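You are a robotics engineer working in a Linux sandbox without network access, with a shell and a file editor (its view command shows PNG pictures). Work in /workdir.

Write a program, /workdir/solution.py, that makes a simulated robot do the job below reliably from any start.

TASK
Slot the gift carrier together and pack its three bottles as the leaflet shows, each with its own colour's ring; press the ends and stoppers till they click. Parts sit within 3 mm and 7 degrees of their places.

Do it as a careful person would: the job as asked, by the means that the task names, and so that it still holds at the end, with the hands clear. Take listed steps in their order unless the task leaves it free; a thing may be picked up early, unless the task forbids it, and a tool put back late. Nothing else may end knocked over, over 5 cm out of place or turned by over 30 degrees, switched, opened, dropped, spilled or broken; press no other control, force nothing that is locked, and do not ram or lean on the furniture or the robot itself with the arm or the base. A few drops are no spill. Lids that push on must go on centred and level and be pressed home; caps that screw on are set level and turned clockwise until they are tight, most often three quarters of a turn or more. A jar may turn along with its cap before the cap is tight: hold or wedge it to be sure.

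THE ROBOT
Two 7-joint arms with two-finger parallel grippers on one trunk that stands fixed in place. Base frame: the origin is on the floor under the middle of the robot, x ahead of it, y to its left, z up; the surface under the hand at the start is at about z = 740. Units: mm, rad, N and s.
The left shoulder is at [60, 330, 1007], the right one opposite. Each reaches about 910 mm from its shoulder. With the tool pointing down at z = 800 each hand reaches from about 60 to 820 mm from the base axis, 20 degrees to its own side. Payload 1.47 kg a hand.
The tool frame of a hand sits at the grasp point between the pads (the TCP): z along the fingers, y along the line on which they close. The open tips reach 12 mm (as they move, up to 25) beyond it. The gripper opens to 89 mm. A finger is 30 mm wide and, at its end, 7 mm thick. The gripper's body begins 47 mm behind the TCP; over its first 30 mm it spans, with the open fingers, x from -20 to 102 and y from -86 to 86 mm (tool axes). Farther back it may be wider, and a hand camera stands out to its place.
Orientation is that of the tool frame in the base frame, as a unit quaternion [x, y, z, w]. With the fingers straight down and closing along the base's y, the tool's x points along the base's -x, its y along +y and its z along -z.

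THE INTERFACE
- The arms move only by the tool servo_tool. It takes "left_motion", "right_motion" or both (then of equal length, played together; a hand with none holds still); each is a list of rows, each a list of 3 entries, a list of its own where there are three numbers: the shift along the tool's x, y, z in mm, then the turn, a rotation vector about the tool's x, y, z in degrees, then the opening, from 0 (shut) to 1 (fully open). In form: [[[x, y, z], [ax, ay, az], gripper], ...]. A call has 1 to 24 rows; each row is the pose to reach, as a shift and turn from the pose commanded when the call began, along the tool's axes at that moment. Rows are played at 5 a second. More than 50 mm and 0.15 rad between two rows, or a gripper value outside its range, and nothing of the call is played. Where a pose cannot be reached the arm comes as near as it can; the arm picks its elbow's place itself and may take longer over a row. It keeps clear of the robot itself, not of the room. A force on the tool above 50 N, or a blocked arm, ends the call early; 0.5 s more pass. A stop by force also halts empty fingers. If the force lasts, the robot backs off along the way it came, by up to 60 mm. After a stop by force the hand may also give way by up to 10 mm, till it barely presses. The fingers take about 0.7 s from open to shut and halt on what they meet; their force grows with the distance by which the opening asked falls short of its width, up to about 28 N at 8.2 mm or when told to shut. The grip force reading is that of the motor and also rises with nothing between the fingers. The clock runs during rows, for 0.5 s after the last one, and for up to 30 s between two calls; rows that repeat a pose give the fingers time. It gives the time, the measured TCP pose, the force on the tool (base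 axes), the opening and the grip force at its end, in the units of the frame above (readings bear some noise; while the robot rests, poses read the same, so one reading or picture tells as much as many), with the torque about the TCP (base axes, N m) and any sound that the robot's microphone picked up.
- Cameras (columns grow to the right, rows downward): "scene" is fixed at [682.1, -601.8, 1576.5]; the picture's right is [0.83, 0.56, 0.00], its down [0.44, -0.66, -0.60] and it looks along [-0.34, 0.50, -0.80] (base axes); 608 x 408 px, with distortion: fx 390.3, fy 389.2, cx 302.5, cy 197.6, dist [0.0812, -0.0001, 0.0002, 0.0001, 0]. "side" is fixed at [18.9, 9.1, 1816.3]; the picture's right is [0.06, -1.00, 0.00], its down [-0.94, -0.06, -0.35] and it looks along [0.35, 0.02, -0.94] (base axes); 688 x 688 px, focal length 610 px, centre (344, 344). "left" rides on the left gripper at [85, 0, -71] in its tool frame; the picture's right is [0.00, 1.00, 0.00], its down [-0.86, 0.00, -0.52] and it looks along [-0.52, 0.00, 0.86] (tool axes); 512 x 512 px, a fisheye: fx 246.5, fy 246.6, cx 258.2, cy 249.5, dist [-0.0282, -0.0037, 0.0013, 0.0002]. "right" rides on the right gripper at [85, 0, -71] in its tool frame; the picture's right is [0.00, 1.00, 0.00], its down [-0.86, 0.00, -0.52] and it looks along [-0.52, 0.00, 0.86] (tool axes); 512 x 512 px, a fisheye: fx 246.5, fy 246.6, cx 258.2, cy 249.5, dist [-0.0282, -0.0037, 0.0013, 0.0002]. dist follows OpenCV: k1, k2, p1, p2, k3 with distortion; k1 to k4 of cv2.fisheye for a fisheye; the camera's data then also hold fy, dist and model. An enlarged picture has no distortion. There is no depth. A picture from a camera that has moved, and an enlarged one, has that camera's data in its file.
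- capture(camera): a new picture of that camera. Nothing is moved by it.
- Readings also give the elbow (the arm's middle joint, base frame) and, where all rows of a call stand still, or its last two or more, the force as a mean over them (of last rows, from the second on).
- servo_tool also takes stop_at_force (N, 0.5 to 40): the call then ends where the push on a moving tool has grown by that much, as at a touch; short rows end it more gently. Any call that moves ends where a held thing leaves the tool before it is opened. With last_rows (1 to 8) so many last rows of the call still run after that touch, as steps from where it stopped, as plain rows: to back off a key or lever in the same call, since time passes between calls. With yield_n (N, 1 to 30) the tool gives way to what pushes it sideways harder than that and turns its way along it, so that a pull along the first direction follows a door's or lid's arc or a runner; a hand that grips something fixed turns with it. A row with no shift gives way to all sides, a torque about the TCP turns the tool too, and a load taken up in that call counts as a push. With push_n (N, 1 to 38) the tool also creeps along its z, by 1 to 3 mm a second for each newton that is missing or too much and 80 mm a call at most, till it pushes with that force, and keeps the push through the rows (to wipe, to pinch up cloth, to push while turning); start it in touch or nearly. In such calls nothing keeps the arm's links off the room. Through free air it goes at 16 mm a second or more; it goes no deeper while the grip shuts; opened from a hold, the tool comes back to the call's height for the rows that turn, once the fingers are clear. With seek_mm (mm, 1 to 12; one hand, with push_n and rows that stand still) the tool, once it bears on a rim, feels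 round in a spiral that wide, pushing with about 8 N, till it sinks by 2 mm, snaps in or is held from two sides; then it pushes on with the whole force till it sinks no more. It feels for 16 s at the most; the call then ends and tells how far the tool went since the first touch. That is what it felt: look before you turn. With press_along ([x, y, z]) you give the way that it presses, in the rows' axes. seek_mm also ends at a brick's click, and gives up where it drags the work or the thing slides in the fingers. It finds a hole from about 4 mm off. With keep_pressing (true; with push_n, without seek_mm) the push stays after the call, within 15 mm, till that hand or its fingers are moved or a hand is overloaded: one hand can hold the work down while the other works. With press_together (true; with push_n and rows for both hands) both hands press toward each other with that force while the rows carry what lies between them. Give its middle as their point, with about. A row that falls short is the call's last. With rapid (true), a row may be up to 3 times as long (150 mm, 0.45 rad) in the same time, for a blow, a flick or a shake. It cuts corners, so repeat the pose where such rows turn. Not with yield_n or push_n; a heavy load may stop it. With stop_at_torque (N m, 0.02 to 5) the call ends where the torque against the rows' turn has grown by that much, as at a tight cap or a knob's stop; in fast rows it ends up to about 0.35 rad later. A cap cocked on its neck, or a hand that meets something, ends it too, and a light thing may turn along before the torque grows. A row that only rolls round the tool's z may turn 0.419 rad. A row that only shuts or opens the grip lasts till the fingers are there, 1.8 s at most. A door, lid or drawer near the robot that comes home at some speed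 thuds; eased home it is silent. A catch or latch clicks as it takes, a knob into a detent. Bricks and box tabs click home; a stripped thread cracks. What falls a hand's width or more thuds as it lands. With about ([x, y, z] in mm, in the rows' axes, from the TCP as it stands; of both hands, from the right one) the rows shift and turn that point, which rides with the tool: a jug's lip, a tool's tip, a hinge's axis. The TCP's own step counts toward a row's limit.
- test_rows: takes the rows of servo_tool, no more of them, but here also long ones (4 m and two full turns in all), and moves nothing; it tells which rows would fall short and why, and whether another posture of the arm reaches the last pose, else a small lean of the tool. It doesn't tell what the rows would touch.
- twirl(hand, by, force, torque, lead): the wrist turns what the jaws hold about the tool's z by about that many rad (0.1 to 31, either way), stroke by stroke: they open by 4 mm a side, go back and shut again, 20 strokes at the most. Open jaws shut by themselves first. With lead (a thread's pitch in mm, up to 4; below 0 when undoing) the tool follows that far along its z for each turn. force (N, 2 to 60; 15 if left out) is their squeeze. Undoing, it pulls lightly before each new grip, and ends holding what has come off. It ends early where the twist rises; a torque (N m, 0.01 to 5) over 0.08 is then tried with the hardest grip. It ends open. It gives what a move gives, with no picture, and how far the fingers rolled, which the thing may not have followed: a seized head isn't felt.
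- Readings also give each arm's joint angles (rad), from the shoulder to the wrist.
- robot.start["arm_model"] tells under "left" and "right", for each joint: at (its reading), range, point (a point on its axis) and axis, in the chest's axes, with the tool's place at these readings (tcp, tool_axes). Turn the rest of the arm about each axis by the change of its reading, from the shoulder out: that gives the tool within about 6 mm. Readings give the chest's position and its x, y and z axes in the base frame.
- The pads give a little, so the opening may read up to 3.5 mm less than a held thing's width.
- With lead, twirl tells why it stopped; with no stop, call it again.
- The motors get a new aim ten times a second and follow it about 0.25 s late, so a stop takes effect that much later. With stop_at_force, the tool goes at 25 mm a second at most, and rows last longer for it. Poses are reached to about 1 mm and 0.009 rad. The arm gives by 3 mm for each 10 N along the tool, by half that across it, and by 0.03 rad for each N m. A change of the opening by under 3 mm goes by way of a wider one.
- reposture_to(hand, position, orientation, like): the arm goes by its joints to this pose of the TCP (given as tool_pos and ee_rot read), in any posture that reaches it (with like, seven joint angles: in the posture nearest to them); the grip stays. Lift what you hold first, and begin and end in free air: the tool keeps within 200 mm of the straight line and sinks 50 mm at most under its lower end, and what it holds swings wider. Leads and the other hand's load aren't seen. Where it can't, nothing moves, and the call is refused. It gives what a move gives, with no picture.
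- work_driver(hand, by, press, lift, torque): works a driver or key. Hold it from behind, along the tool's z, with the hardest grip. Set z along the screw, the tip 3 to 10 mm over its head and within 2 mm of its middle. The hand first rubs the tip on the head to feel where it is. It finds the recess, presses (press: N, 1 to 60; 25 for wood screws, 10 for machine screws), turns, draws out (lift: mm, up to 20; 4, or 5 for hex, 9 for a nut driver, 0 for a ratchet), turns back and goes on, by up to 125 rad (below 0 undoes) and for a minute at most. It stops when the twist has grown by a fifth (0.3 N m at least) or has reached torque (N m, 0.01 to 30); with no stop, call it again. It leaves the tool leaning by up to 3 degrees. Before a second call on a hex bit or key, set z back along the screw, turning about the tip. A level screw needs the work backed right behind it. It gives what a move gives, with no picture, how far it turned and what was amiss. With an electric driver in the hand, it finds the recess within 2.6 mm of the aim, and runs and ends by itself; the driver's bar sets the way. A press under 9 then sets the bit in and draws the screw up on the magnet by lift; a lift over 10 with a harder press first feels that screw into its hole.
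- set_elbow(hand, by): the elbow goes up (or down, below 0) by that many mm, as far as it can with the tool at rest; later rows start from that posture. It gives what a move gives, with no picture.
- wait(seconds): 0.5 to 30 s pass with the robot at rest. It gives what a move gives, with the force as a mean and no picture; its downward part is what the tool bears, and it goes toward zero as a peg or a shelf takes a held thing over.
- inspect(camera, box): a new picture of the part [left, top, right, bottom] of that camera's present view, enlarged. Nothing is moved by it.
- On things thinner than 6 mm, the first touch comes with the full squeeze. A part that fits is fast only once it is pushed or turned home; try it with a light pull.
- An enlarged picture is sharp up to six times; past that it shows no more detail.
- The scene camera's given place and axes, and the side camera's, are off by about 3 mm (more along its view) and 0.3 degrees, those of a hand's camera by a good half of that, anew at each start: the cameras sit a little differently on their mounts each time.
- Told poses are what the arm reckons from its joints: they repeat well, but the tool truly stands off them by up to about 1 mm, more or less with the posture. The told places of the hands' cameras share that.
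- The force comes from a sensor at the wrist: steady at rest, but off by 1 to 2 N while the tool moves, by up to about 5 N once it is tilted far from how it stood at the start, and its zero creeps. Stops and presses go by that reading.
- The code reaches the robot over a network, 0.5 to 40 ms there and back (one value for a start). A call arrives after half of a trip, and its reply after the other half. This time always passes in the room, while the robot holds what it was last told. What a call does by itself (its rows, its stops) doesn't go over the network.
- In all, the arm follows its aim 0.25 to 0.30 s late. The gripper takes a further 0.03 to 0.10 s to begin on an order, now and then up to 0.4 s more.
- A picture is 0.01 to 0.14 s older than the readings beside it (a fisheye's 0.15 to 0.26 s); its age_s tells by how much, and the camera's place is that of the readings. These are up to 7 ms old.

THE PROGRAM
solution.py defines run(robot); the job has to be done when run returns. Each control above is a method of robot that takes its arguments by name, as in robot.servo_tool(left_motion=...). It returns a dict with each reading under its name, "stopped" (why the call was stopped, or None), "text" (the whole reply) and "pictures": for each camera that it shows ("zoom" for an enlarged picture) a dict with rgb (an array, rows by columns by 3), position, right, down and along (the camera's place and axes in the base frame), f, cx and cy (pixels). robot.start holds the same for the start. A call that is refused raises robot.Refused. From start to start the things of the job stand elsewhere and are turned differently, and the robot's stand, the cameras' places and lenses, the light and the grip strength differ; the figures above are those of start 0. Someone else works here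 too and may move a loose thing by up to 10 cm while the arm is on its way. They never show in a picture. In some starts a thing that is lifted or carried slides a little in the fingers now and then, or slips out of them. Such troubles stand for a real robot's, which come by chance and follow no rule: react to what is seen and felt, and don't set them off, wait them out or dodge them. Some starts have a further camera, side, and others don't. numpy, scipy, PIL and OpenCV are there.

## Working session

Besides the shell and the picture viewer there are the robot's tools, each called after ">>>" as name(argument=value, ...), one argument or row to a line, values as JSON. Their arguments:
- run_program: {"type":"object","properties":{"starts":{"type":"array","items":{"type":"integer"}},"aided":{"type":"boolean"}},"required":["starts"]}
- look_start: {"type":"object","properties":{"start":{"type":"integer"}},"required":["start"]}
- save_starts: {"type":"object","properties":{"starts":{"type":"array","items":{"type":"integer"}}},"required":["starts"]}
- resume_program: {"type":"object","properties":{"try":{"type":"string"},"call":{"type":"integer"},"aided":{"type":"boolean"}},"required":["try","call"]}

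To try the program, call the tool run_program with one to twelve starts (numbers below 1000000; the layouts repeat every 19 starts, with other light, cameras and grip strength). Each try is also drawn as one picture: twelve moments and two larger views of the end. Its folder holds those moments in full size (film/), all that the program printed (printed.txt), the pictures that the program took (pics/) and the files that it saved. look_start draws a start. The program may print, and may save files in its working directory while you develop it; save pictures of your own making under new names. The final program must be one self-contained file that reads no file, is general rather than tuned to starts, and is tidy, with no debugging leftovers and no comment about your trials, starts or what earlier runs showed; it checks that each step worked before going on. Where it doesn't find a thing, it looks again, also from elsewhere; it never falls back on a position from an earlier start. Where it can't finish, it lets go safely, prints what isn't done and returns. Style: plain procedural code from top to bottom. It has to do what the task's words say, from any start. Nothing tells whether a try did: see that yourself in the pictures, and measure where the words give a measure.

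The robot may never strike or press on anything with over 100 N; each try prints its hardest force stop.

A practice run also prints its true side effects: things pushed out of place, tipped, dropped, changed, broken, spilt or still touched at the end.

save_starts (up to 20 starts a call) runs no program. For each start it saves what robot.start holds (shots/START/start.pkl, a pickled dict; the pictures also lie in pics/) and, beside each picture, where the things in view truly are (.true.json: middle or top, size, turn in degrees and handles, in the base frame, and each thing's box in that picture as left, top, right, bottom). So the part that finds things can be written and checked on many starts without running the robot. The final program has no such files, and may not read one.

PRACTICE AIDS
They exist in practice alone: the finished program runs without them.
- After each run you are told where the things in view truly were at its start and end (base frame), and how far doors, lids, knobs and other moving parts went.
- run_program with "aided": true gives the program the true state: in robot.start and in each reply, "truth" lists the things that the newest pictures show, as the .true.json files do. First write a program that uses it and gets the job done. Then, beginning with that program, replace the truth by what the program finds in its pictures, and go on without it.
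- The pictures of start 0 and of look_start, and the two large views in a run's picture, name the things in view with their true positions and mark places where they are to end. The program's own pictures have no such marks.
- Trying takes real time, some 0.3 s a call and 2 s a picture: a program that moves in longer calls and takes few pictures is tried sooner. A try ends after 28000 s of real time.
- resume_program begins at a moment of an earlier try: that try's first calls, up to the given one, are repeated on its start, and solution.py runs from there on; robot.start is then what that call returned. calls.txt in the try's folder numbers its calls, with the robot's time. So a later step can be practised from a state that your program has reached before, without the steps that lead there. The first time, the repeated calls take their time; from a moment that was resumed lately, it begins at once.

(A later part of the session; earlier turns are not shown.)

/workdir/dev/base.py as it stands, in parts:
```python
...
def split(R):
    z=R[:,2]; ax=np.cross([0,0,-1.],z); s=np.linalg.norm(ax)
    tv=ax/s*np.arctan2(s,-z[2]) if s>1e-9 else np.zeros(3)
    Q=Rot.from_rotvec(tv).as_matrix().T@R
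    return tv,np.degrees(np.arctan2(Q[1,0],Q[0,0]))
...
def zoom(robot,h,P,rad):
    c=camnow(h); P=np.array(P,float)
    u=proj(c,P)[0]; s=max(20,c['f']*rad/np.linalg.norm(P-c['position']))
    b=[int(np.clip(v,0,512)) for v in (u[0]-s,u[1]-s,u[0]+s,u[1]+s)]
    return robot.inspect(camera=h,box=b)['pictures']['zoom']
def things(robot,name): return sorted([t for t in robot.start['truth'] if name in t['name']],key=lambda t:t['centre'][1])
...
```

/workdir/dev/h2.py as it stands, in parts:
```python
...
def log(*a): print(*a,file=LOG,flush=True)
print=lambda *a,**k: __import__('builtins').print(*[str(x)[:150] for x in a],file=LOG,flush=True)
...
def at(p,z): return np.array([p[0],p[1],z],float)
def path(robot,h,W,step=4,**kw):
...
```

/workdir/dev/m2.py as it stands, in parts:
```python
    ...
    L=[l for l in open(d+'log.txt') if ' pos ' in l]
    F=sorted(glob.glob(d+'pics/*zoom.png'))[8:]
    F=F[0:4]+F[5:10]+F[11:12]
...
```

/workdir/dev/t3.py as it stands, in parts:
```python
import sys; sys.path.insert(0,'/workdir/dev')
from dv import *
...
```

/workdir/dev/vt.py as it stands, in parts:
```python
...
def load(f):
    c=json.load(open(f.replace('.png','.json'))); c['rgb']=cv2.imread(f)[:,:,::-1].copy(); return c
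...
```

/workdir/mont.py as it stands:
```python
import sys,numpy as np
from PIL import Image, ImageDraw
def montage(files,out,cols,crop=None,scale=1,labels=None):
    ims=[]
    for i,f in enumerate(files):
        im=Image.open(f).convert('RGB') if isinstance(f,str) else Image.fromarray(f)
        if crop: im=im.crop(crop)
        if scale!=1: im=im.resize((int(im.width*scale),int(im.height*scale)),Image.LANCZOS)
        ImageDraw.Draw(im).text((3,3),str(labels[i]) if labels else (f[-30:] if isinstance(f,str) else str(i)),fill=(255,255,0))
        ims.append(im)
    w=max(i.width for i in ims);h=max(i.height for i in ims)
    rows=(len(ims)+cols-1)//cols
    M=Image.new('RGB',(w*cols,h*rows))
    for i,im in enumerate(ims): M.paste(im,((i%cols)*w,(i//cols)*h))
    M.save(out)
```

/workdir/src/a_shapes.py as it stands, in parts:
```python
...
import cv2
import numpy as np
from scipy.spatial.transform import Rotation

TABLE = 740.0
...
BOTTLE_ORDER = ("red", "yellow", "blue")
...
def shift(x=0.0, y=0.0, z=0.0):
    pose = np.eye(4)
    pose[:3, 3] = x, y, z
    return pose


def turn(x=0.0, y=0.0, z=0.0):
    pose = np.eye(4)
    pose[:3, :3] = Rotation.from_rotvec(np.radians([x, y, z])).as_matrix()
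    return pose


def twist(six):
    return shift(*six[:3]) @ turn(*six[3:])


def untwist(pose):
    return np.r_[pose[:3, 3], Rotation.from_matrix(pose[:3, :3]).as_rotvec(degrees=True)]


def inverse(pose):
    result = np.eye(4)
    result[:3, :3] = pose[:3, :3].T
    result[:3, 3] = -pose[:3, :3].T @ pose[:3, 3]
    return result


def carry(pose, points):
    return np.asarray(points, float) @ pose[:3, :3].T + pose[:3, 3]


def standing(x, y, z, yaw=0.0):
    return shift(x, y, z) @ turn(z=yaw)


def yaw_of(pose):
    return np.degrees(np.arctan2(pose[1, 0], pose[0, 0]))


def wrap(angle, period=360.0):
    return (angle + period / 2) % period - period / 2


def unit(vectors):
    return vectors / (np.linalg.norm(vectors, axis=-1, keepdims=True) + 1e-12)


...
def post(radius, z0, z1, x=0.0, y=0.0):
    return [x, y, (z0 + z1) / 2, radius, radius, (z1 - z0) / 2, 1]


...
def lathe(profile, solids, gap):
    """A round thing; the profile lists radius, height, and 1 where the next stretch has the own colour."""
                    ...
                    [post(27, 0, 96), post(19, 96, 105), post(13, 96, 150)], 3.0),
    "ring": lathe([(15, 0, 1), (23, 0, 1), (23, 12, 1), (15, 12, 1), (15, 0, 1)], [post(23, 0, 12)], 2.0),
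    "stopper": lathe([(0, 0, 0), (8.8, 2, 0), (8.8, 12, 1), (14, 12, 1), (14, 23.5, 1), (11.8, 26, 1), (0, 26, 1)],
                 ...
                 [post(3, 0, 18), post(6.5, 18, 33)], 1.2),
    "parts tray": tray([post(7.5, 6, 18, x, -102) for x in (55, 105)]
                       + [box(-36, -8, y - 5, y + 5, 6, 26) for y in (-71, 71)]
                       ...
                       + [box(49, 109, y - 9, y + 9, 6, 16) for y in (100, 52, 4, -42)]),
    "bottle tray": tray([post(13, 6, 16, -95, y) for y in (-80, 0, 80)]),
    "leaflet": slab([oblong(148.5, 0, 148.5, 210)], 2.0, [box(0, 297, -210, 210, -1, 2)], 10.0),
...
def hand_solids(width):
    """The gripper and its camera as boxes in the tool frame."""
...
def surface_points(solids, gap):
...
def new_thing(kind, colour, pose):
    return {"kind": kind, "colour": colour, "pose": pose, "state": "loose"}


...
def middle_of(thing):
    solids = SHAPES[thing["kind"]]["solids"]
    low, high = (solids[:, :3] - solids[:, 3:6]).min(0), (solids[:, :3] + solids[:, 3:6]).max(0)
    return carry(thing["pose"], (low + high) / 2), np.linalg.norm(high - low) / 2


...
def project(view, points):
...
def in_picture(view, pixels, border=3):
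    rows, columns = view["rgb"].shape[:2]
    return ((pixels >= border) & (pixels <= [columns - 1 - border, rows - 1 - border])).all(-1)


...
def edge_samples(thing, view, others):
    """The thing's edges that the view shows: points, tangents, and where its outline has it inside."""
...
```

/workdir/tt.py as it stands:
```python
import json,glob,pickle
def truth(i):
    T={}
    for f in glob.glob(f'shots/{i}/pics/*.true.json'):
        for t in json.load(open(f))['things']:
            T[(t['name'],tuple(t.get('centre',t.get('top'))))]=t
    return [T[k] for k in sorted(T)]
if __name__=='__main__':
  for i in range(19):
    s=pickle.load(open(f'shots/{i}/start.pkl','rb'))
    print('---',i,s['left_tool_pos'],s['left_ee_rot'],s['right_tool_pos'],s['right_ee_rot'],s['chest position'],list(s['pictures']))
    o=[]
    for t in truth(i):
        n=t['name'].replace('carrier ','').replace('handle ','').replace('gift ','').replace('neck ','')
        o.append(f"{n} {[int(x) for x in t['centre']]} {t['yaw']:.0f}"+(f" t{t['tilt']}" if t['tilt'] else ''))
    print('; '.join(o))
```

View /workdir/v/a.png

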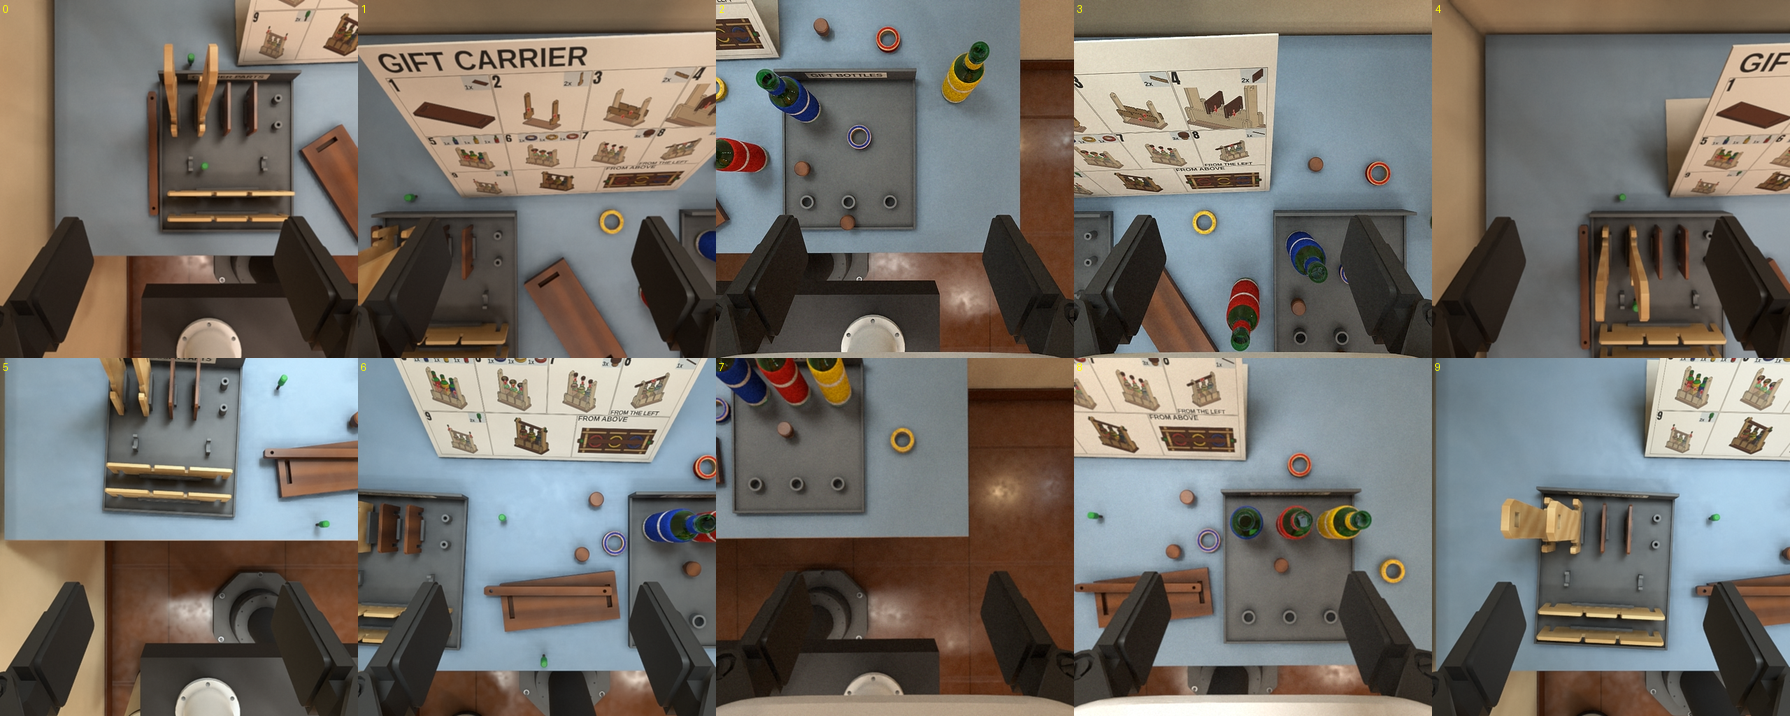

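```bash
cd /workdir; python3 - <<'E'
s=open('src/a_shapes.py').read()
s=s.replace('''    "ring": lathe([(15, 0, 1), (23, 0, 1), (23, 12, 1), (15, 12, 1), (15, 0, 1)], [post(23, 0, 12)], 2.0),''',
'''    "ring": lathe([(15, 0, 0), (23, 0, 0), (23, 12, 0), (21.2, 12, 0), (16.8, 12, 0), (15, 12, 0), (15, 0, 0)],
                  [post(23, 0, 12)], 2.0),''')
s=s.replace("import numpy as np\n","import numpy as np\nfrom scipy import fft\n")
open('src/a_shapes.py','w').write(s)
E
cat > src/b_vision.py <<'E'


# ---------------------------------------------------------------- colours
# A colour is a range of log(red / green), log(blue / green) and log brightness, each
# counted from the table's as the same camera sees it.

COLOURS = {
    "table": ((-0.09, 0.07), (-0.07, 0.09), (-0.9, 0.6)),
    "grey": ((0.04, 0.22), (-0.22, -0.02), (-1.5, -0.15)),
    "paper": ((0.06, 0.26), (-0.3, -0.06), (-0.1, 0.9)),
    "dark": ((0.25, 0.8), (-0.6, -0.1), (-2.2, 0.2)),
    "light": ((0.15, 0.6), (-0.9, -0.3), (-1.2, 0.7)),
    "green": ((-3.0, -0.15), (-3.0, -0.22), (-1.1, 0.6)),
    "glass": ((-2.0, 0.18), (-3.0, -0.3), (-3.0, -0.5)),
    "red": ((0.68, 5.0), (-1.0, 0.3), (-3.0, 0.5)),
    "yellow": ((0.1, 0.65), (-5.0, -0.78), (-1.8, 0.6)),
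    "blue": ((-2.0, 0.45), (0.16, 5.0), (-3.0, 0.3)),
}


def table_colour(views):
    logs = np.log(np.concatenate([view["rgb"][::4, ::4].reshape(-1, 3) for view in views]) + 4.0)
    logs = logs[(logs.mean(1) > 4.1) & (logs[:, 2] - logs[:, 0] < 0.7) & (logs[:, 2] - logs[:, 1] < 0.35)]
    blueness = logs[:, 2] - logs[:, 0]
    low, high = np.percentile(blueness, [80, 96])
    return np.median(logs[(blueness >= low) & (blueness <= high)], 0)


def likeness(view, rgb, colour):
    logs = np.log(rgb + np.float32(4)) - view["table"].astype(np.float32)
    marks = (logs[..., 0] - logs[..., 1], logs[..., 2] - logs[..., 1], logs.mean(-1))
    margins = [np.minimum(mark - low, high - mark) / soft
               for mark, (low, high), soft in zip(marks, COLOURS[colour], (0.08, 0.08, 0.3))]
    return np.clip(np.minimum.reduce(margins) + 0.5, 0, 1)


def colours_at(view, pixels):
    pixels = pixels.astype(np.float32)
    return cv2.remap(view["rgb"], pixels[..., 0], pixels[..., 1], cv2.INTER_LINEAR, borderMode=cv2.BORDER_REPLICATE)


def clear_at(view, pixels):
    spots = np.clip(np.round(pixels).astype(int), 0, np.array(view["clear"].shape[::-1]) - 1)
    return in_picture(view, pixels) & view["clear"][spots[..., 1], spots[..., 0]]


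def mask_out(view, solids, pose, margin):
    """Marks what the solids hide as not to be looked at."""
    mask = view["clear"].astype(np.uint8)
    for solid in solids:
        points = carry(pose, surface_points([solid], max(4.0, solid[3:6].max() / 6)))
        points = points[unit(points - view["pose"][:3, 3]) @ view["pose"][:3, 2] > 0.55]
        if len(points) > 2:
            hull = cv2.convexHull(np.round(project(view, points)).astype(np.int32))
            cv2.fillConvexPoly(mask, hull, 0)
            cv2.polylines(mask, [hull], True, 0, 2 * margin + 1)
    return dict(view, clear=mask > 0)


# ---------------------------------------------------------------- searching
# Pictures are laid on level planes. Where they agree on a colour and an outline, a thing's
# cross-section is there. A section: height, half length, half width (0: round), hole, colour.

GRID = 2.0
SECTIONS = {
    "floor": [(16, 112, 46, 0, None)],
    "bar": [(12, 120, 8, 0, None)],
    "end": [(212, 15, 4.5, 0, None), (150, 22, 4.5, 0, None), (40, 46, 4.5, 0, None)],
    "side": [(50, 110, 3, 0, None)],
    "divider": [(52, 42, 3, 0, None)],
    "bottle": [(40, 27, 0, 0, None), (86, 27, 0, 0, None), (150, 13, 0, 0, "glass")],
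    "ring": [(12, 21.5, 0, 16.5, None)],
    "stopper": [(23, 14, 0, 0, None)],
    "peg": [(31, 6.5, 0, 0, None)],
    "parts tray": [(10, 148, 129, 0, None)],
    "bottle tray": [(10, 148, 129, 0, None)],
    "leaflet": [(0, 20, 210, 0, None)],
}


def plane_points(area, height, gap):
    xs, ys = np.arange(area[0], area[1], gap), np.arange(area[2], area[3], gap)
    return np.stack(np.meshgrid(xs, ys, [height], indexing="ij"), -1)[:, :, 0]


def plane_maps(views, area, height, colour, gap=GRID):
    """How much of the colour lies on the plane, and its edges by twice their direction."""
    points = plane_points(area, height, gap)
    sums, weights = np.zeros((3,) + points.shape[:2], np.float32), np.zeros(points.shape[:2], np.float32)
    for view in views:
        pixels = project(view, points.reshape(-1, 3)).reshape(*points.shape[:2], 2)
        clear = cv2.erode(clear_at(view, pixels).astype(np.uint8), np.ones((3, 3)))
        if not clear.any():
            continue
        rgb = colours_at(view, np.clip(pixels, -9, 999))
        logs = np.log(rgb + np.float32(20))
        along, across = cv2.Sobel(logs, -1, 0, 1) / 8, cv2.Sobel(logs, -1, 1, 0) / 8
        strength = (along ** 2 + across ** 2).sum(2) + 0.004
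        weight = clear * ((view["focal"][0] / np.linalg.norm(points - view["pose"][:3, 3], axis=2)) ** 2)
        sums += weight * np.array([likeness(view, rgb, colour), (along ** 2 - across ** 2).sum(2) / strength,
                                   2 * (along * across).sum(2) / strength])
        weights += weight
    return sums / (weights + 0.15), weights


def section_stencil(section, yaw):
    _, half_x, half_y, hole, _ = section
    margin = 5 + min(half_x, half_y or half_x) / 5
    count = int((np.hypot(half_x, half_y) + margin) / GRID) + 2
    east, north = np.meshgrid(*[np.arange(-count, count + 1) * GRID] * 2, indexing="ij")
    cos, sin = np.cos(np.radians(yaw)), np.sin(np.radians(yaw))
    x, y = east * cos + north * sin, north * cos - east * sin
    outside = np.maximum(abs(x) - half_x, abs(y) - half_y) if half_y else np.hypot(x, y) - half_x
    if hole:
        outside = np.maximum(outside, hole - np.hypot(x, y))
    counts = ~((x > 0.8 * half_x) & (half_y > 5 * half_x))
    inner = np.clip(0.3 - outside / GRID, 0, 1) * (outside > -3 * margin)
    outer = (outside > 1) * (outside < margin + 1) * counts
    rim = np.exp(-(outside / 1.6) ** 2) * counts
    direction = 2 * np.arctan2(*np.gradient(outside)[::-1])
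    return np.array([inner / inner.sum() - outer / outer.sum(), 0.7 * rim * np.cos(direction) / rim.sum(),
                     0.7 * rim * np.sin(direction) / rim.sum()], np.float32)


def search(views, kind, colour, area, bases, yaws, count):
    """The likeliest poses of such a thing with its middle in the area, best first."""
    sections = SECTIONS[kind]
    pad = section_stencil(max(sections, key=lambda section: section[1]), 0).shape[1] // 2
    wide = np.array(area) + pad * GRID * np.array([-1, 1, -1, 1])
    layers = [[plane_maps(views, wide, base + section[0], section[4] or colour)[0] for section in sections]
              for base in bases]
    rows, columns = layers[0][0].shape[1:]
    size = fft.next_fast_len(rows, True), fft.next_fast_len(columns, True)
    layers = fft.rfft2(np.array(layers), size)
    best, chosen = np.full((rows - 2 * pad, columns - 2 * pad), -9.0), np.zeros((rows - 2 * pad, columns - 2 * pad, 2))
    for yaw in yaws:
        stencils = [section_stencil(section, yaw) for section in sections]
        stencils = [np.pad(stencil, [(0, 0)] + [(pad - stencil.shape[1] // 2, 0)] * 2) for stencil in stencils]
        spectra = np.conj([fft.rfft2(stencil, size) for stencil in stencils])
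        for base, layer in zip(bases, layers):
            scores = fft.irfft2((layer * spectra).sum((0, 1)), size)[:best.shape[0], :best.shape[1]] / len(sections)
            chosen[scores > best] = base, yaw
            best = np.maximum(best, scores)
    peaks = np.argwhere(best >= cv2.dilate(best, np.ones((9, 9))))
    peaks = peaks[np.argsort(-best[tuple(peaks.T)])[:count]]
    return [(best[i, j], standing(area[0] + i * GRID, area[2] + j * GRID, *chosen[i, j])) for i, j in peaks]


# ---------------------------------------------------------------- measuring

def edge_clues(thing, view, others, frame, reach):
    """For each edge sample, up to three picture edges near it.

    Gives their offsets in mm, their strengths, and how the sample's own offset changes with a
    twist of the thing about the frame and with a twist of the camera.
    """
    rows = edge_samples(thing, view, others)
    rows = rows[clear_at(view, project(view, rows[:, :3]))]
    if len(rows) == 0:
        return np.zeros((0, 3)), np.zeros((0, 3)), np.zeros((0, 12))
    points = rows[:, :3]
    pixels = project(view, points)
    slopes = np.stack([project(view, points + 0.1 * axis) - pixels for axis in np.eye(3)], 2) * 10
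    along = unit(np.einsum("nij,nj->ni", slopes, rows[:, 3:6]))
    across = along[:, ::-1] * [1, -1]
    facing = np.einsum("ni,nij->nj", across, slopes)
    scale = np.linalg.norm(facing, axis=1)
    facing /= scale[:, None]
    stride = np.clip(scale / 3, 1, 2.5)[:, None]
    half = int(np.clip(reach * np.median(scale / stride[:, 0]) + 3, 5, 45))
    steps = np.arange(-half, half + 1) * stride
    line = pixels[:, None] + steps[..., None] * across[:, None]
    rgb = np.mean([colours_at(view, line + along[:, None] * stride[..., None] * aside) for aside in (-2, -1, 0, 1, 2)], 0)
    change = np.linalg.norm(rgb[:, 2:] - rgb[:, :-2], axis=2)
    contrast = change / (np.minimum(rgb[:, 2:], rgb[:, :-2]).mean(2) + 50)
    strength = contrast ** 2 / (contrast ** 2 + 0.12 ** 2)
    inward = np.sign((facing * rows[:, 6:9]).sum(1))[:, None]
    own = likeness(view, rgb, thing["colour"])
    inside = np.where(inward > 0, np.roll(own, -2, 1), np.roll(own, 2, 1))[:, 1:-1]
    strength *= np.where(inward == 0, 0.7, 1 - 0.6 * rows[:, 9:] * (1 - inside))
    before, middle, after = change[:, :-2], change[:, 1:-1], change[:, 2:]
    strength = strength[:, 1:-1] * (middle >= before) * (middle > after) * clear_at(view, line[:, 2:-2])
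    offsets = steps[:, 2:-2] + stride * np.clip(0.5 * (after - before) / (2 * middle - before - after + 1e-6), -1, 1)
    offsets /= scale[:, None]
    order = np.argsort(-strength * np.exp(-0.5 * (offsets / reach) ** 2), 1)[:, :3]
    columns = []
    for pose, sign in ((frame, 1), (view["pose"], -1)):
        normals = facing @ pose[:3, :3]
        columns += [sign * normals, sign * np.radians(np.cross(carry(inverse(pose), points), normals))]
    return np.take_along_axis(offsets, order, 1), np.take_along_axis(strength, order, 1), np.hstack(columns)


def all_clues(group, views, others, frame, reach):
    clues = [edge_clues(thing, view, others, frame, reach) for thing in group for view in views]
    return [np.concatenate(part) for part in zip(*clues)]


def weigh_clues(offsets, strengths, expected, blur):
    """The weight of each sample, and the offset that its picture edges speak for."""
    nearness = strengths * np.exp(-0.5 * ((offsets - expected[:, None]) / blur) ** 2)
    total = nearness.sum(1)
    return total / (total + 0.25), (nearness * offsets).sum(1) / (total + 1e-9)


def measure(group, views, others, spread, frame=None):
    """Moves the group as one onto its edges in the views; gives the share of edges that are met.

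    The spread says how far off the group may be, along and about the axes of the frame.
    """
    spread = np.array(spread, float)
    start = frame = group[0]["pose"] if frame is None else frame
    size = max(np.linalg.norm(middle_of(thing)[0] - frame[:3, 3]) + middle_of(thing)[1] for thing in group)
    reach = 2 * np.hypot(spread[:3].max(), 0.7 * size * np.radians(spread[3:].max())) + 1.5
    draws = np.random.default_rng(0).normal(size=(1200, 6)) * np.linspace(0, 1.3, 1200)[:, None]
    weights = np.zeros(0)
    for stage, (reach, blurs) in enumerate([(reach, (1.5, 1.0, 0.8)), (3.0, (0.8, 0.6, 0.5, 0.45, 0.45))]):
        offsets, strengths, slopes = all_clues(group, views, others, frame, reach)
        if len(offsets) < 8:
            return 0.0
        slopes, done, steps = slopes[:, :6], untwist(inverse(start) @ frame), np.zeros((1, 6))
        if stage == 0:
            few = slice(None, None, len(offsets) // 400 + 1)
            misses = offsets[few] - (draws * spread @ slopes[few].T)[..., None]
            scores = (strengths[few] / (1 + (misses / (0.8 + reach / 10)) ** 2)).max(2).mean(1)
            steps = (draws * spread)[np.argsort(0.002 * (draws ** 2).sum(1) - scores)[:8]]
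        results = []
        for step in steps:
            for blur in blurs:
                weights, aims = weigh_clues(offsets, strengths, slopes @ step, blur)
                weighted = slopes.T * weights * min(1.0, 300 / len(weights))
                step = np.linalg.solve(weighted @ slopes + np.diag(spread ** -2.0), weighted @ aims - done / spread ** 2)
            results.append((weights.mean() - 0.002 * ((step / spread) ** 2).sum(), step))
        moved = frame @ twist(max(results, key=lambda result: result[0])[1])
        for thing in group:
            thing["pose"] = moved @ inverse(frame) @ thing["pose"]
        frame = moved
    return float(weights.mean() / 0.75)
E
cat > dev/dv.py <<'E'
"""offline helpers"""
import sys,json,glob,re,ast,pickle,time,copy,os
os.environ['OPENBLAS_NUM_THREADS']='1'
sys.path.insert(0,'/workdir'); sys.path.insert(0,'/workdir/dev')
for f in sorted(glob.glob('/workdir/src/*.py')): exec(compile(open(f).read(),f,'exec'))
np.set_printoptions(suppress=True,precision=2,linewidth=200); cv2.setNumThreads(1)
from mont import montage
from tt import truth
MOUNT0=np.eye(4); MOUNT0[:3,:3]=Rotation.from_matrix(np.array([[0,1,0],[-.8556,0,-.5176],[-.5176,0,.8556]]).T).as_matrix(); MOUNT0[:3,3]=85,0,-71.2
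def loadv(f,hand=None,w=89):
    c=json.load(open(f.replace('.png','.json'))); rgb=cv2.imread(f)[:,:,::-1].astype(np.float32)
    P=np.eye(4); P[:3,:3]=Rotation.from_matrix(np.array([c['right'],c['down'],c['along']]).T).as_matrix(); P[:3,3]=c['position']
    v=dict(rgb=rgb,pose=P,focal=np.array([c['f'],c.get('fy',c['f'])]),centre=np.array([c['cx'],c['cy']]),dist=c.get('dist',[0]*4),model=c.get('model','pinhole'),covers=[],hand=hand,file=f,clear=np.ones(rgb.shape[:2],bool))
    if hand: v['tool']=P@inverse(MOUNT0); v=mask_out(v,np.delete(hand_solids(w),[4,5],0),v['tool'],6)
    return v
HT={'floor':16,'end':214,'side':50,'divider':52,'bar':12,'bottle':150,'ring':12,'stopper':26,'peg':34}
def tthings(L):
    out=[]
    for t in L:
        n=t['name'].split(); k=n[-1]
        if k not in HT: continue
        col=n[0] if k in('bottle','ring') else {'end':'light','side':'light','peg':'green'}.get(k,'dark')
        T=standing(*t['centre'],t['yaw']+(90 if k in('end','divider') else 0))@turn(x=90 if t['tilt']==90 else 0)@shift(z=-HT[k]/2)
        out.append(new_thing(k,col,T))
    return out
def rdir(st): return glob.glob(f'/workdir/runs/00[78]_start{st}')[0]
def survey(st,zoom=True):
    d=rdir(st)+'/pics/'
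    if zoom: F=sorted(glob.glob(d+'*zoom.png'))[:8]
    else: F=[f for f in sorted(glob.glob(d+'*left.png')+glob.glob(d+'*right.png')) if '000_' not in f][:8]
    V=[loadv(f,'left' if i<4 else 'right') for i,f in enumerate(F)]
    for h in (V[:4],V[4:]):
        r=table_colour(h)
        for v in h: v['table']=r
    return V
def overlay(v,things,others=None,s=2):
    im=cv2.resize((v['rgb']*np.where(v['clear'],1,.6)[...,None]).astype(np.uint8),None,fx=s,fy=s,interpolation=cv2.INTER_CUBIC)
    for t in things:
        r=edge_samples(t,v,others if others is not None else things)
        for u,k in zip(project(v,r[:,:3]),r[:,6:9].any(1)):
            cv2.circle(im,tuple(np.round(((u+.5)*s-.5)*8).astype(int).tolist()),5,(255,0,255) if k else (0,255,255),-1,cv2.LINE_AA,3)
    return im
E
cat > dev/t4.py <<'E'
import sys; sys.path.insert(0,'/workdir/dev')
from dv import *
A=(200,900,-640,600)
Q=[('floor','dark',[740],np.arange(0,180,3),1),('bar','dark',[741,754],np.arange(0,180,2),1),('end','light',[746],np.arange(0,180,10),2),('side','light',[746],np.arange(0,180,2),2),('divider','dark',[746],np.arange(0,180,5),2),('stopper','dark',[743],[0],3),('peg','green',[743],[0],2),('parts tray','grey',[740],np.arange(-30,31,2),2),('leaflet','paper',[740],np.arange(-40,41,2),1)]+[(k,c,[743],[0],1) for k in('bottle','ring') for c in BOTTLE_ORDER]
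for st in map(int,sys.argv[1:]):
    V=survey(st); T=tthings(truth(st%19)); print('start',st)
    for k,c,b,y,n in Q:
        t0=time.time(); R=search(V,k,c,A,b,y,n+2); o=[]
        for s,P in R:
            d=[np.linalg.norm(t['pose'][:2,3]-P[:2,3]) for t in T if t['kind']==k and t['colour']==c]
            o.append(f"{s:.2f}"+(f"[{min(d):.0f}]" if d else f"({P[0,3]:.0f},{P[1,3]:.0f},{yaw_of(P):.0f})"))
        print(f' {c} {k} {time.time()-t0:.1f}s',*o)
E
python3 dev/t4.py 19 & python3 dev/t4.py 32 > v/o2; wait; cat v/o2
```

```text
start 19
 dark floor 1.1s 1.20[2] 0.60[299] 0.56[791]
 dark bar 1.8s 0.91[1] 0.90[317] 0.78[305]
 light end 1.4s 0.71[155] 0.68[170] 0.64[147] 0.63[149]
 light side 1.1s 0.94[2] 0.85[2] 0.79[961] 0.77[547]
 dark divider 0.6s 1.03[2] 0.92[147] 0.92[146] 0.91[2]
 dark stopper 0.4s 1.24(550,-396,0) 1.19(326,-94,0) 1.14(482,-22,0) 0.66(426,150,0) 0.64(276,470,0)
 green peg 0.3s 1.08[2] 0.96[0] 0.37[456] 0.35[308]
 grey parts tray 1.1s 0.92(392,-236,0) 0.91(402,-236,0) 0.82(402,362,-2) 0.80(392,364,-2)
 paper leaflet 1.1s 1.06(634,92,8) 0.87(642,30,8) 0.79(616,220,8)
 red bottle 1.1s 0.72[1] 0.59[101] 0.48[172]
 yellow bottle 1.1s 0.79[2] 0.54[97] 0.49[159]
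 blue bottle 1.1s 0.65[2] 0.59[161] 0.53[172]
 red ring 0.4s 1.23[1] 0.51[274] 0.50[251]
 yellow ring 0.3s 1.29[1] 0.55[275] 0.50[268]
 blue ring 0.3s 1.15[1] 0.55[250] 0.51[266]
start 32
 dark floor 1.0s 1.40[2] 0.61[179] 0.61[189]
 dark bar 1.9s 1.07[0] 0.90[187] 0.72[168]
 light end 1.4s 0.73[3] 0.64[1] 0.57[47] 0.56[146]
 light side 1.1s 0.98[1] 0.86[1] 0.62[223] 0.60[81]
 dark divider 0.6s 0.91[194] 0.89[191] 0.89[196] 0.87[192]
 dark stopper 0.3s 1.26(416,-198,0) 1.25(686,-234,0) 1.16(316,-282,0) 0.60(286,28,0) 0.59(238,90,0)
 green peg 0.3s 1.23[2] 0.93[0] 0.40[289] 0.39[213]
 grey parts tray 1.1s 1.07(446,-286,0) 0.85(438,294,0) 0.73(478,294,0) 0.68(524,294,0)
 paper leaflet 1.1s 0.98(648,64,2) 0.86(650,26,2) 0.83(646,116,2)
 red bottle 1.1s 0.71[3] 0.55[414] 0.51[141]
 yellow bottle 1.1s 0.74[4] 0.57[418] 0.51[293]
 blue bottle 1.1s 0.67[4] 0.56[143] 0.55[288]
 red ring 0.4s 1.10[5] 0.56[356] 0.54[198]
 yellow ring 0.3s 1.31[2] 0.55[352] 0.54[300]
 blue ring 0.4s 1.05[4] 0.56[305] 0.55[200]
```

```bash
cd /workdir; cat > dev/t5.py <<'E'
import sys; sys.path.insert(0,'/workdir/dev')
from dv import *
A=(200,900,-640,600)
KIT=[('end','light',79,100,0),('end','light',79,52,0),('divider','dark',79,4,0),('divider','dark',79,-42,0),('side','light',-76,0,90),('side','light',-121,0,90)]
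for st in map(int,sys.argv[1:]):
    V=survey(st); T=tthings(truth(st%19)); print('start',st)
    def err(t):
        d=[(np.linalg.norm(u['pose'][:2,3]-t['pose'][:2,3]),u) for u in T if u['kind']==t['kind'] and u['colour']==t['colour']]
        if not d: return f"({t['pose'][0,3]:.0f},{t['pose'][1,3]:.0f},{t['pose'][2,3]:.0f},{yaw_of(t['pose']):.0f})"
        e,u=min(d,key=lambda a:a[0]); return f"[{e:.1f},z{t['pose'][2,3]-u['pose'][2,3]:.1f}]"
    W=[]
    for k,c,b,y,n,sp in [('leaflet','paper',[740],np.arange(-40,41,2),2,(6,6,1,.5,1,2)),('parts tray','grey',[740],np.arange(-30,31,2),5,(8,8,.5,.1,.1,2)),('floor','dark',[740],np.arange(0,180,3),2,(2,2,.5,.1,.1,1.5))]+[('bottle',c,[743],[0],2,(3,3,3,.1,.1,.1)) for c in BOTTLE_ORDER]+[('bar','dark',[741,754],np.arange(0,180,2),5,(3,3,6,1,1,1.5)),('stopper','dark',[743],[0],5,(2,2,4,.1,.1,.1)),('peg','green',[743],[0],4,(2,2,3,.1,.1,.1))]+[('ring',c,[743],[0],2,(2,2,3,.1,.1,.1)) for c in BOTTLE_ORDER]:
        R=search(V,k,c,A,b,y,n); o=[];t0=time.time(); res=[]
        for s,P in R:
            if k=='leaflet': P=P@shift(-20)@LEAFLET_LEAN
            G=[new_thing(k,c,P)]
            if k=='parts tray': G+=[new_thing(a,b_,P@standing(x,y_,6,r)) for a,b_,x,y_,r in KIT]
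            q=measure(G,V,W+G,sp); res.append((q+s,G))
            o.append(f"{s:.2f}/{q:.2f}"+err(G[0]))
        G=max(res,key=lambda r:r[0])[1]; W+=G
        if k=='parts tray':
            o.append('\n    '); o+=[err(g)+f"{measure([g],V,W,(1,1,.5,.2,.2,.5)):.2f}"+err(g) for g in G[1:]]
        print(f' {c} {k} {time.time()-t0:.1f}s',*o)
    montage([overlay(V[i],W,s=1.2) for i in (0,2,3,4,6,7)],'v/a%d.png'%st,3)
E
python3 dev/t5.py 19 & python3 dev/t5.py 32 > v/o2; wait; cat v/o2
```

```text
start 19
 paper leaflet 0.1s 1.06/0.69(615,94,743,7) 0.87/0.45(624,31,742,8)
 grey parts tray 1.5s 0.92/0.14(390,-236,740,-0) 0.91/0.12(399,-234,740,1) 0.82/0.48(400,362,739,-1) 0.80/0.49(399,362,739,-1) 0.70/0.25(414,363,740,-3) 
     [2.0,z-0.6]0.65[1.6,z-1.2] [1.9,z-0.6]0.62[2.2,z-1.0] [2.3,z-0.6]0.71[1.6,z-1.5] [2.2,z-0.6]0.66[1.9,z-1.2] [1.6,z-0.6]0.53[1.6,z-0.9] [2.5,z-0.6]0.68[1.9,z-1.2]
 dark floor 0.1s 1.20/0.61[1.7,z-0.4] 0.60/0.28[298.8,z-0.0]
 red bottle 0.1s 0.72/0.51[1.2,z-0.8] 0.59/0.52[99.7,z-1.5]
 yellow bottle 0.1s 0.79/0.55[1.2,z-1.5] 0.54/0.00[97.5,z-3.0]
 blue bottle 0.2s 0.65/0.52[1.2,z-2.2] 0.59/0.58[161.3,z-1.5]
 dark bar 0.3s 0.91/0.71[1.3,z-2.4] 0.90/0.21[320.5,z2.4] 0.78/0.21[305.7,z-4.5] 0.67/0.37[356.2,z-15.4] 0.65/0.47[692.5,z-0.6]
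 dark stopper 0.3s 1.24/0.57(550,-397,740,0) 1.19/0.57(324,-92,738,-0) 1.14/0.54(480,-22,738,0) 0.66/0.14(428,148,742,-0) 0.64/0.34(274,470,744,-0)
 green peg 0.2s 1.08/0.76[1.1,z3.1] 0.96/0.69[1.1,z-1.5] 0.37/0.34[461.4,z3.4] 0.35/0.32[307.1,z-1.5]
 red ring 0.2s 1.23/0.58[1.3,z-1.2] 0.51/0.44[274.3,z2.4]
 yellow ring 0.2s 1.29/0.44[1.1,z-3.6] 0.55/0.00[276.2,z-8.8]
 blue ring 0.2s 1.15/0.54[1.2,z-2.2] 0.55/0.00[251.0,z-2.8]
start 32
 paper leaflet 0.1s 0.98/0.61(630,64,746,2) 0.86/0.43(632,23,745,2)
 grey parts tray 1.7s 1.07/0.19(443,-286,740,0) 0.85/0.44(447,294,741,1) 0.73/0.22(492,295,740,0) 0.68/0.13(522,296,740,-0) 0.66/0.16(392,-287,740,0) 
     [0.4,z0.6]0.56[0.9,z0.6] [0.8,z0.6]0.55[0.8,z0.8] [1.2,z0.6]0.45[0.7,z2.0] [1.6,z0.7]0.54[0.7,z2.0] [1.5,z0.6]0.56[1.2,z1.6] [1.8,z0.6]0.48[1.4,z0.3]
 dark floor 0.1s 1.40/0.59[1.3,z1.7] 0.61/0.21[179.1,z0.0]
 red bottle 0.1s 0.71/0.43[3.2,z3.7] 0.55/0.49[414.4,z4.4]
 yellow bottle 0.1s 0.74/0.54[4.1,z4.6] 0.57/0.44[417.4,z5.0]
 blue bottle 0.2s 0.67/0.46[2.9,z2.0] 0.56/0.44[142.4,z-1.0]
 dark bar 0.3s 1.07/0.66[0.5,z3.9] 0.90/0.35[185.6,z-0.1] 0.72/0.25[159.9,z17.3] 0.70/0.46[414.0,z6.7] 0.68/0.40[357.3,z7.2]
 dark stopper 0.3s 1.26/0.54(416,-198,745,-0) 1.25/0.56(686,-234,740,-0) 1.16/0.46(315,-282,744,-0) 0.60/0.22(284,29,739,-0) 0.59/0.20(237,90,744,0)
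 green peg 0.2s 1.23/0.55[2.0,z2.9] 0.93/0.45[0.2,z3.5] 0.40/0.28[288.1,z-3.9] 0.39/0.34[212.8,z-3.3]
 red ring 0.2s 1.10/0.55[3.2,z-1.9] 0.56/0.46[356.0,z1.2]
 yellow ring 0.2s 1.31/0.46[2.3,z1.2] 0.55/0.00[354.2,z-2.4]
 blue ring 0.2s 1.05/0.62[3.0,z-0.8] 0.56/0.00[304.4,z-4.9]
```

View /workdir/v/a32.png

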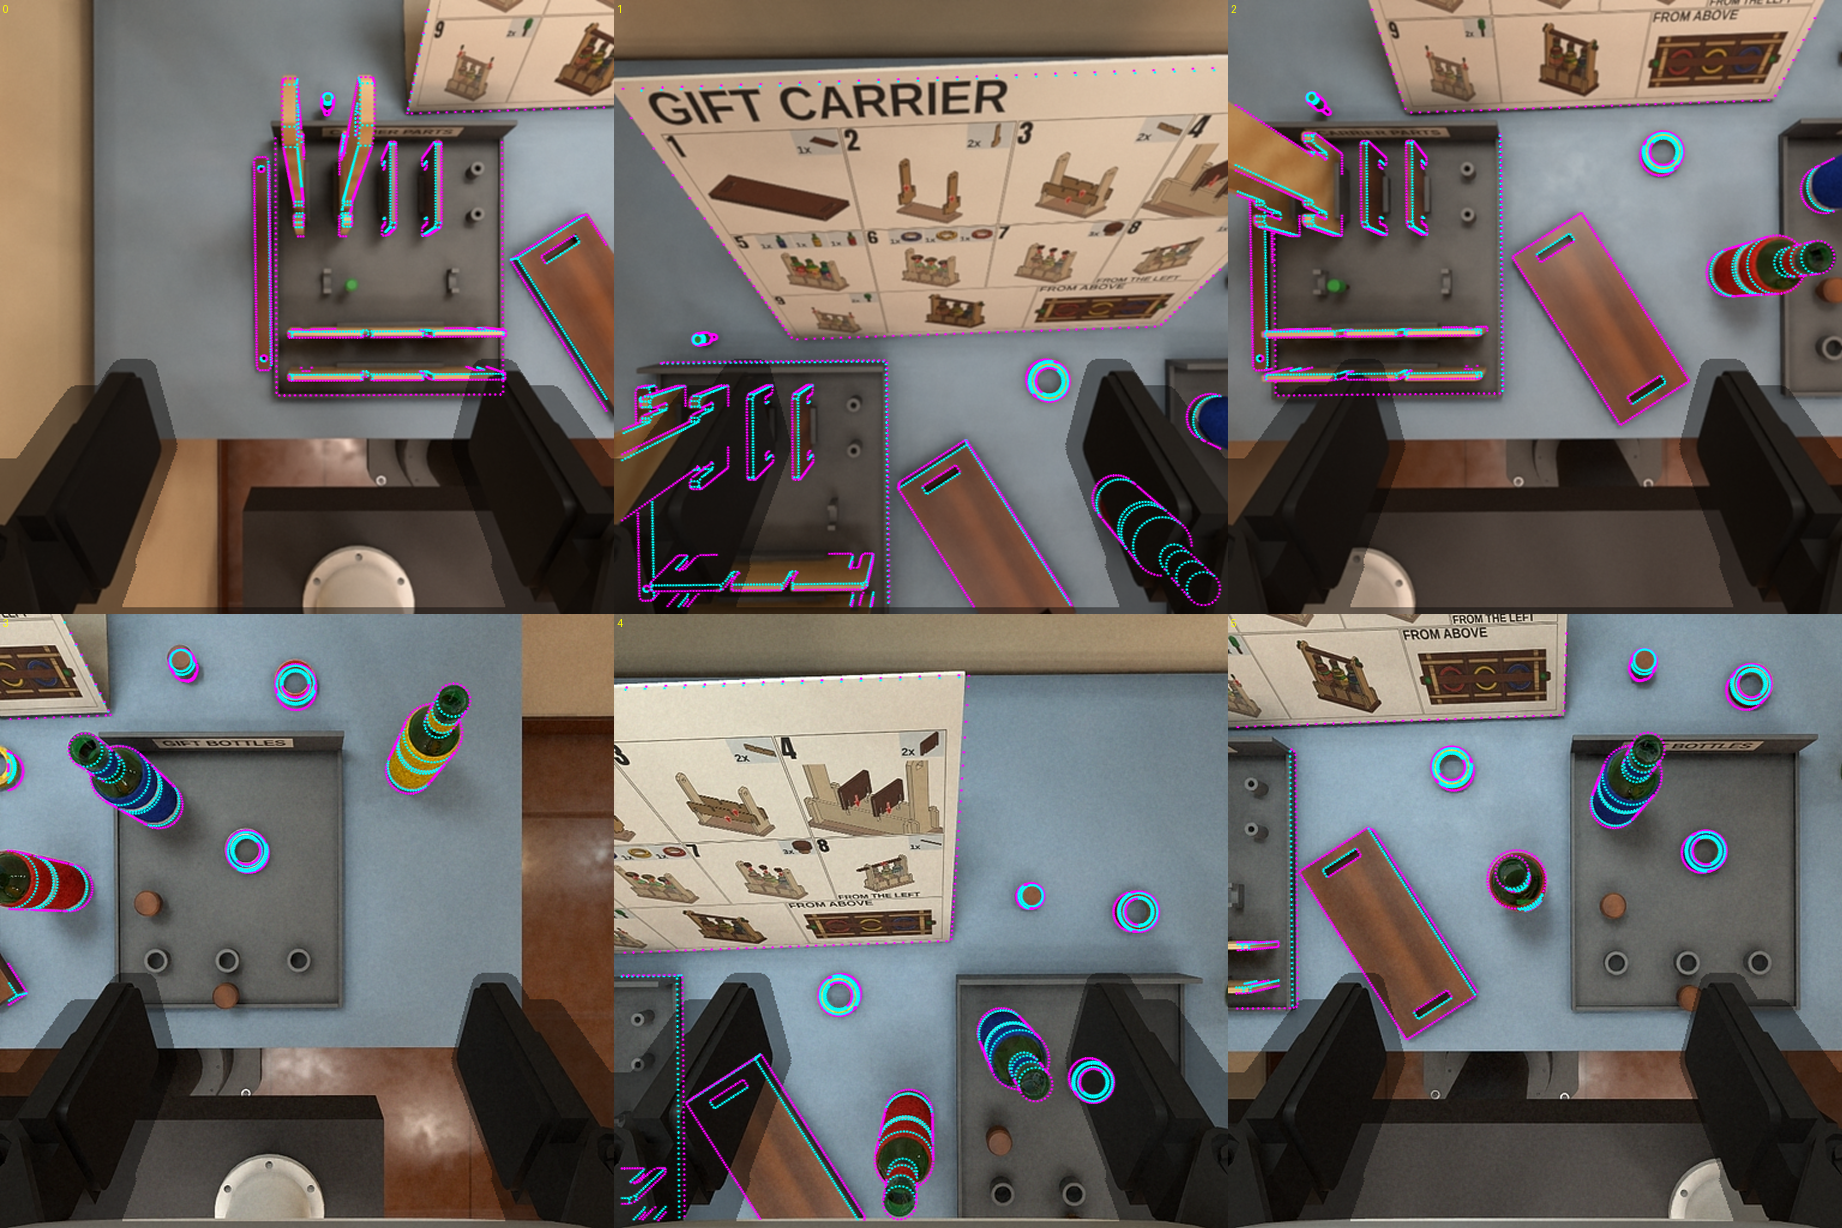

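```bash
cd /workdir; cat >> src/b_vision.py <<'E'


LIES_FLAT = (3.0, 3.0, 0.4, 0.08, 0.08, 2.0)
MOUNT_SPREAD = np.array([2.0, 2.0, 2.5, 0.2, 0.2, 0.2])


def true_mount(mount, views, things, others):
    """The camera's place on the hand that makes views from all round agree about the things."""
    start = mount
    for blur in (3.0, 2.0, 1.3, 0.8, 0.6, 0.5, 0.45):
        matrix, vector = np.diag(MOUNT_SPREAD ** -2.0), -untwist(inverse(start) @ mount) / MOUNT_SPREAD ** 2
        seen, parts = [dict(view, pose=view["tool"] @ mount) for view in views], []
        for thing in things:
            offsets, strengths, slopes = all_clues([thing], seen, others, thing["pose"], 2 * blur + 1.5)
            weights, aims = weigh_clues(offsets, strengths, np.zeros(len(offsets)), blur)
            weighted = slopes.T * weights * min(1.0, 1200 / (len(weights) + 1))
            normal, pull = weighted @ slopes, weighted @ aims
            pull[2] -= (thing["pose"][2, 3] - thing["base"]) / LIES_FLAT[2] ** 2
            own = np.linalg.inv(normal[:6, :6] + np.diag(np.array(LIES_FLAT) ** -2.0))
            matrix += normal[6:, 6:] - normal[6:, :6] @ own @ normal[:6, 6:]
            vector += pull[6:] - normal[6:, :6] @ own @ pull[:6]
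            parts.append((own @ pull[:6], own @ normal[:6, 6:]))
        step = np.linalg.solve(matrix, vector)
        mount = mount @ twist(step)
        for thing, (alone, coupling) in zip(things, parts):
            thing["pose"] = thing["pose"] @ twist((alone - coupling @ step) * [1, 1, 1, 0, 0, 1])
    return mount
E
cat >> dev/dv.py <<'E'
def calviews(st,hand):
    L=[l for l in open(rdir(st)+'/log.txt') if l.startswith(hand+' pos')][:4]
    F=sorted(glob.glob(rdir(st)+'/pics/*zoom.png'))[8:]; F=F[:4] if hand=='left' else F[6:10]
    V=[]
    for l,f in zip(L,F):
        p,q=[ast.literal_eval(x) for x in re.findall(r'\[[^\]]*\]',l)[:2]]
        v=loadv(f,hand); T=shift(*p); T[:3,:3]=Rotation.from_quat(q).as_matrix(); v['told']=v['pose']; v['tool']=T; v['pose']=T@MOUNT0; V.append(v)
    return V
E
cat > dev/t6.py <<'E'
import sys; sys.path.insert(0,'/workdir/dev')
from dv import *
for st in map(int,sys.argv[1:]):
    S=survey(st)
    for h in HANDS:
        T=tthings(truth(st%19)); V=calviews(st,h); F=[t for t in T if t['kind']=='floor'][0]; F['base']=740; P0=F['pose'].copy()
        for v in V: v['table']=S[0 if h=='left' else 4]['table']
        def spread(M):
            o=[]
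            for v in V:
                f=dict(F,pose=P0); q=measure([f],[dict(v,pose=v['tool']@M)],[t for t in T if t is not F],(3,3,4,.05,.05,1)); o.append(np.r_[untwist(f['pose'])[:3]-P0[:3,3],wrap(yaw_of(f['pose'])-yaw_of(P0)),q])
            o=np.array(o); return f'mean {o.mean(0)} sd {o.std(0)[:4]}'
        a=spread(MOUNT0); t0=time.time(); M=true_mount(MOUNT0,V,[F],T)
        print(st,h[0],a,'->',spread(M),untwist(inverse(MOUNT0)@M))
E
python3 dev/t6.py 29 30 31 32 & python3 dev/t6.py 33 34 35 36 37 > v/o2; wait; cat v/o2
```

```text
29 l mean [-0.59  0.16  1.86  0.1   0.92] sd [1.83 2.03 0.34 0.05] -> mean [-0.58  0.14  0.1   0.2   0.92] sd [0.23 0.24 0.42 0.06] [ 3.46 -0.92  1.99 -0.18 -0.13 -0.17]
29 r mean [ 0.28 -0.99  0.14  0.02  0.95] sd [1.23 1.43 0.45 0.06] -> mean [ 0.28 -0.98  0.08  0.03  0.95] sd [0.23 0.23 0.45 0.06] [-0.36 -1.51 -0.85  0.   -0.04 -0.03]
30 l mean [ 0.6   0.29  0.13 -0.35  0.97] sd [0.6  0.77 0.3  0.1 ] -> mean [ 0.6   0.29 -0.02 -0.31  0.97] sd [0.14 0.29 0.31 0.1 ] [ 0.13  0.84  0.6   0.03 -0.07 -0.07]
30 r mean [ 0.63 -0.96 -0.76 -0.35  0.97] sd [1.43 1.07 0.45 0.03] -> mean [ 0.62 -0.96 -0.35 -0.43  0.98] sd [0.39 0.78 0.47 0.04] [-1.68 -0.8  -1.14  0.06  0.11  0.14]
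31 l mean [-0.45  0.18 -0.45  0.22  0.91] sd [0.88 1.41 0.38 0.06] -> mean [ 0.28 -0.3  -0.57  0.21  0.91] sd [0.25 0.66 0.67 0.02] [ 1.42 -2.24 -1.41 -0.14 -0.18 -0.04]
31 r mean [ 0.55 -0.15 -0.57  0.03  0.98] sd [1.51 1.38 0.37 0.05] -> mean [ 0.55 -0.16  0.02  0.    0.98] sd [0.09 0.06 0.27 0.05] [ 0.51  0.31 -0.6   0.04  0.21  0.12]
32 l mean [ 0.2   0.65  1.76 -0.24  0.93] sd [1.78 1.56 0.21 0.11] -> mean [ 0.19  0.66  0.01 -0.25  0.93] sd [0.1  0.12 0.22 0.11] [-0.13  0.59  2.58 -0.06  0.14  0.08]
32 r mean [-0.2  -0.23 -1.23 -0.44  0.98] sd [1.48 1.95 0.4  0.06] -> mean [-0.19 -0.25 -0.04 -0.35  0.96] sd [0.28 0.25 0.36 0.07] [ 3.79  0.27 -0.63 -0.23 -0.22 -0.2 ]
33 l mean [ 0.87 -0.07 -1.41 -0.13  0.97] sd [1.7  1.89 0.08 0.09] -> mean [ 0.87 -0.08  0.03 -0.13  0.97] sd [0.41 0.13 0.11 0.08] [ 0.29 -2.09 -2.65 -0.12 -0.15 -0.08]
33 r mean [ 0.14  0.71 -0.22  0.06  0.96] sd [0.36 0.2  0.71 0.11] -> mean [0.14 0.71 0.04 0.08 0.98] sd [0.19 0.17 0.65 0.11] [ 1.55  0.85  0.04  0.07 -0.22 -0.13]
34 l mean [-0.14  0.16 -0.07 -0.42  0.93] sd [2.13 2.17 0.22 0.07] -> mean [-0.13  0.16  0.04 -0.38  0.93] sd [0.18 0.09 0.27 0.08] [ 2.5  -1.38 -0.61 -0.15  0.08  0.01]
34 r mean [ 0.23 -0.03 -0.5  -0.37  0.93] sd [0.69 0.52 0.54 0.11] -> mean [ 0.23 -0.02  0.02 -0.34  0.93] sd [0.22 0.22 0.49 0.11] [ 0.46  0.67 -0.63  0.16 -0.07 -0.07]
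35 l mean [ 0.32  0.14 -2.19  0.04  0.99] sd [2.78 2.44 0.23 0.08] -> mean [ 0.32  0.14 -0.02  0.05  0.99] sd [0.14 0.28 0.27 0.09] [-0.25 -2.78 -3.94 -0.12  0.13  0.05]
35 r mean [0.39 0.13 0.45 0.29 1.  ] sd [0.75 0.24 0.14 0.04] -> mean [0.4  0.12 0.02 0.4  0.99] sd [0.19 0.26 0.15 0.07] [ 2.96 -0.61  0.37 -0.07 -0.29 -0.26]
36 l mean [-0.1   0.23  0.88  0.39  0.92] sd [0.28 0.17 0.23 0.11] -> mean [-0.1   0.23  0.03  0.42  0.92] sd [0.07 0.13 0.26 0.11] [ 0.65 -0.81  0.67 -0.06 -0.12 -0.09]
36 r mean [-0.68 -0.18  1.19  0.19  0.93] sd [0.55 0.61 0.76 0.13] -> mean [-0.68 -0.17 -0.01  0.23  0.92] sd [0.13 0.18 0.75 0.14] [ 0.84 -0.65  1.29 -0.1  -0.05 -0.07]
37 l mean [-0.2   0.84  2.48 -0.43  0.96] sd [1.73 1.32 0.54 0.07] -> mean [-0.21  0.84  0.1  -0.45  0.97] sd [0.26 0.25 0.52 0.07] [ 0.36 -2.73  1.02  0.05  0.04  0.04]
37 r mean [-0.57  0.71 -5.63 -0.37  0.95] sd [1.7  1.64 0.28 0.05] -> mean [-0.6   0.72 -0.17 -0.34  0.95] sd [0.14 0.13 0.24 0.06] [ 1.85  1.31 -5.46 -0.07  0.03 -0.02]
```

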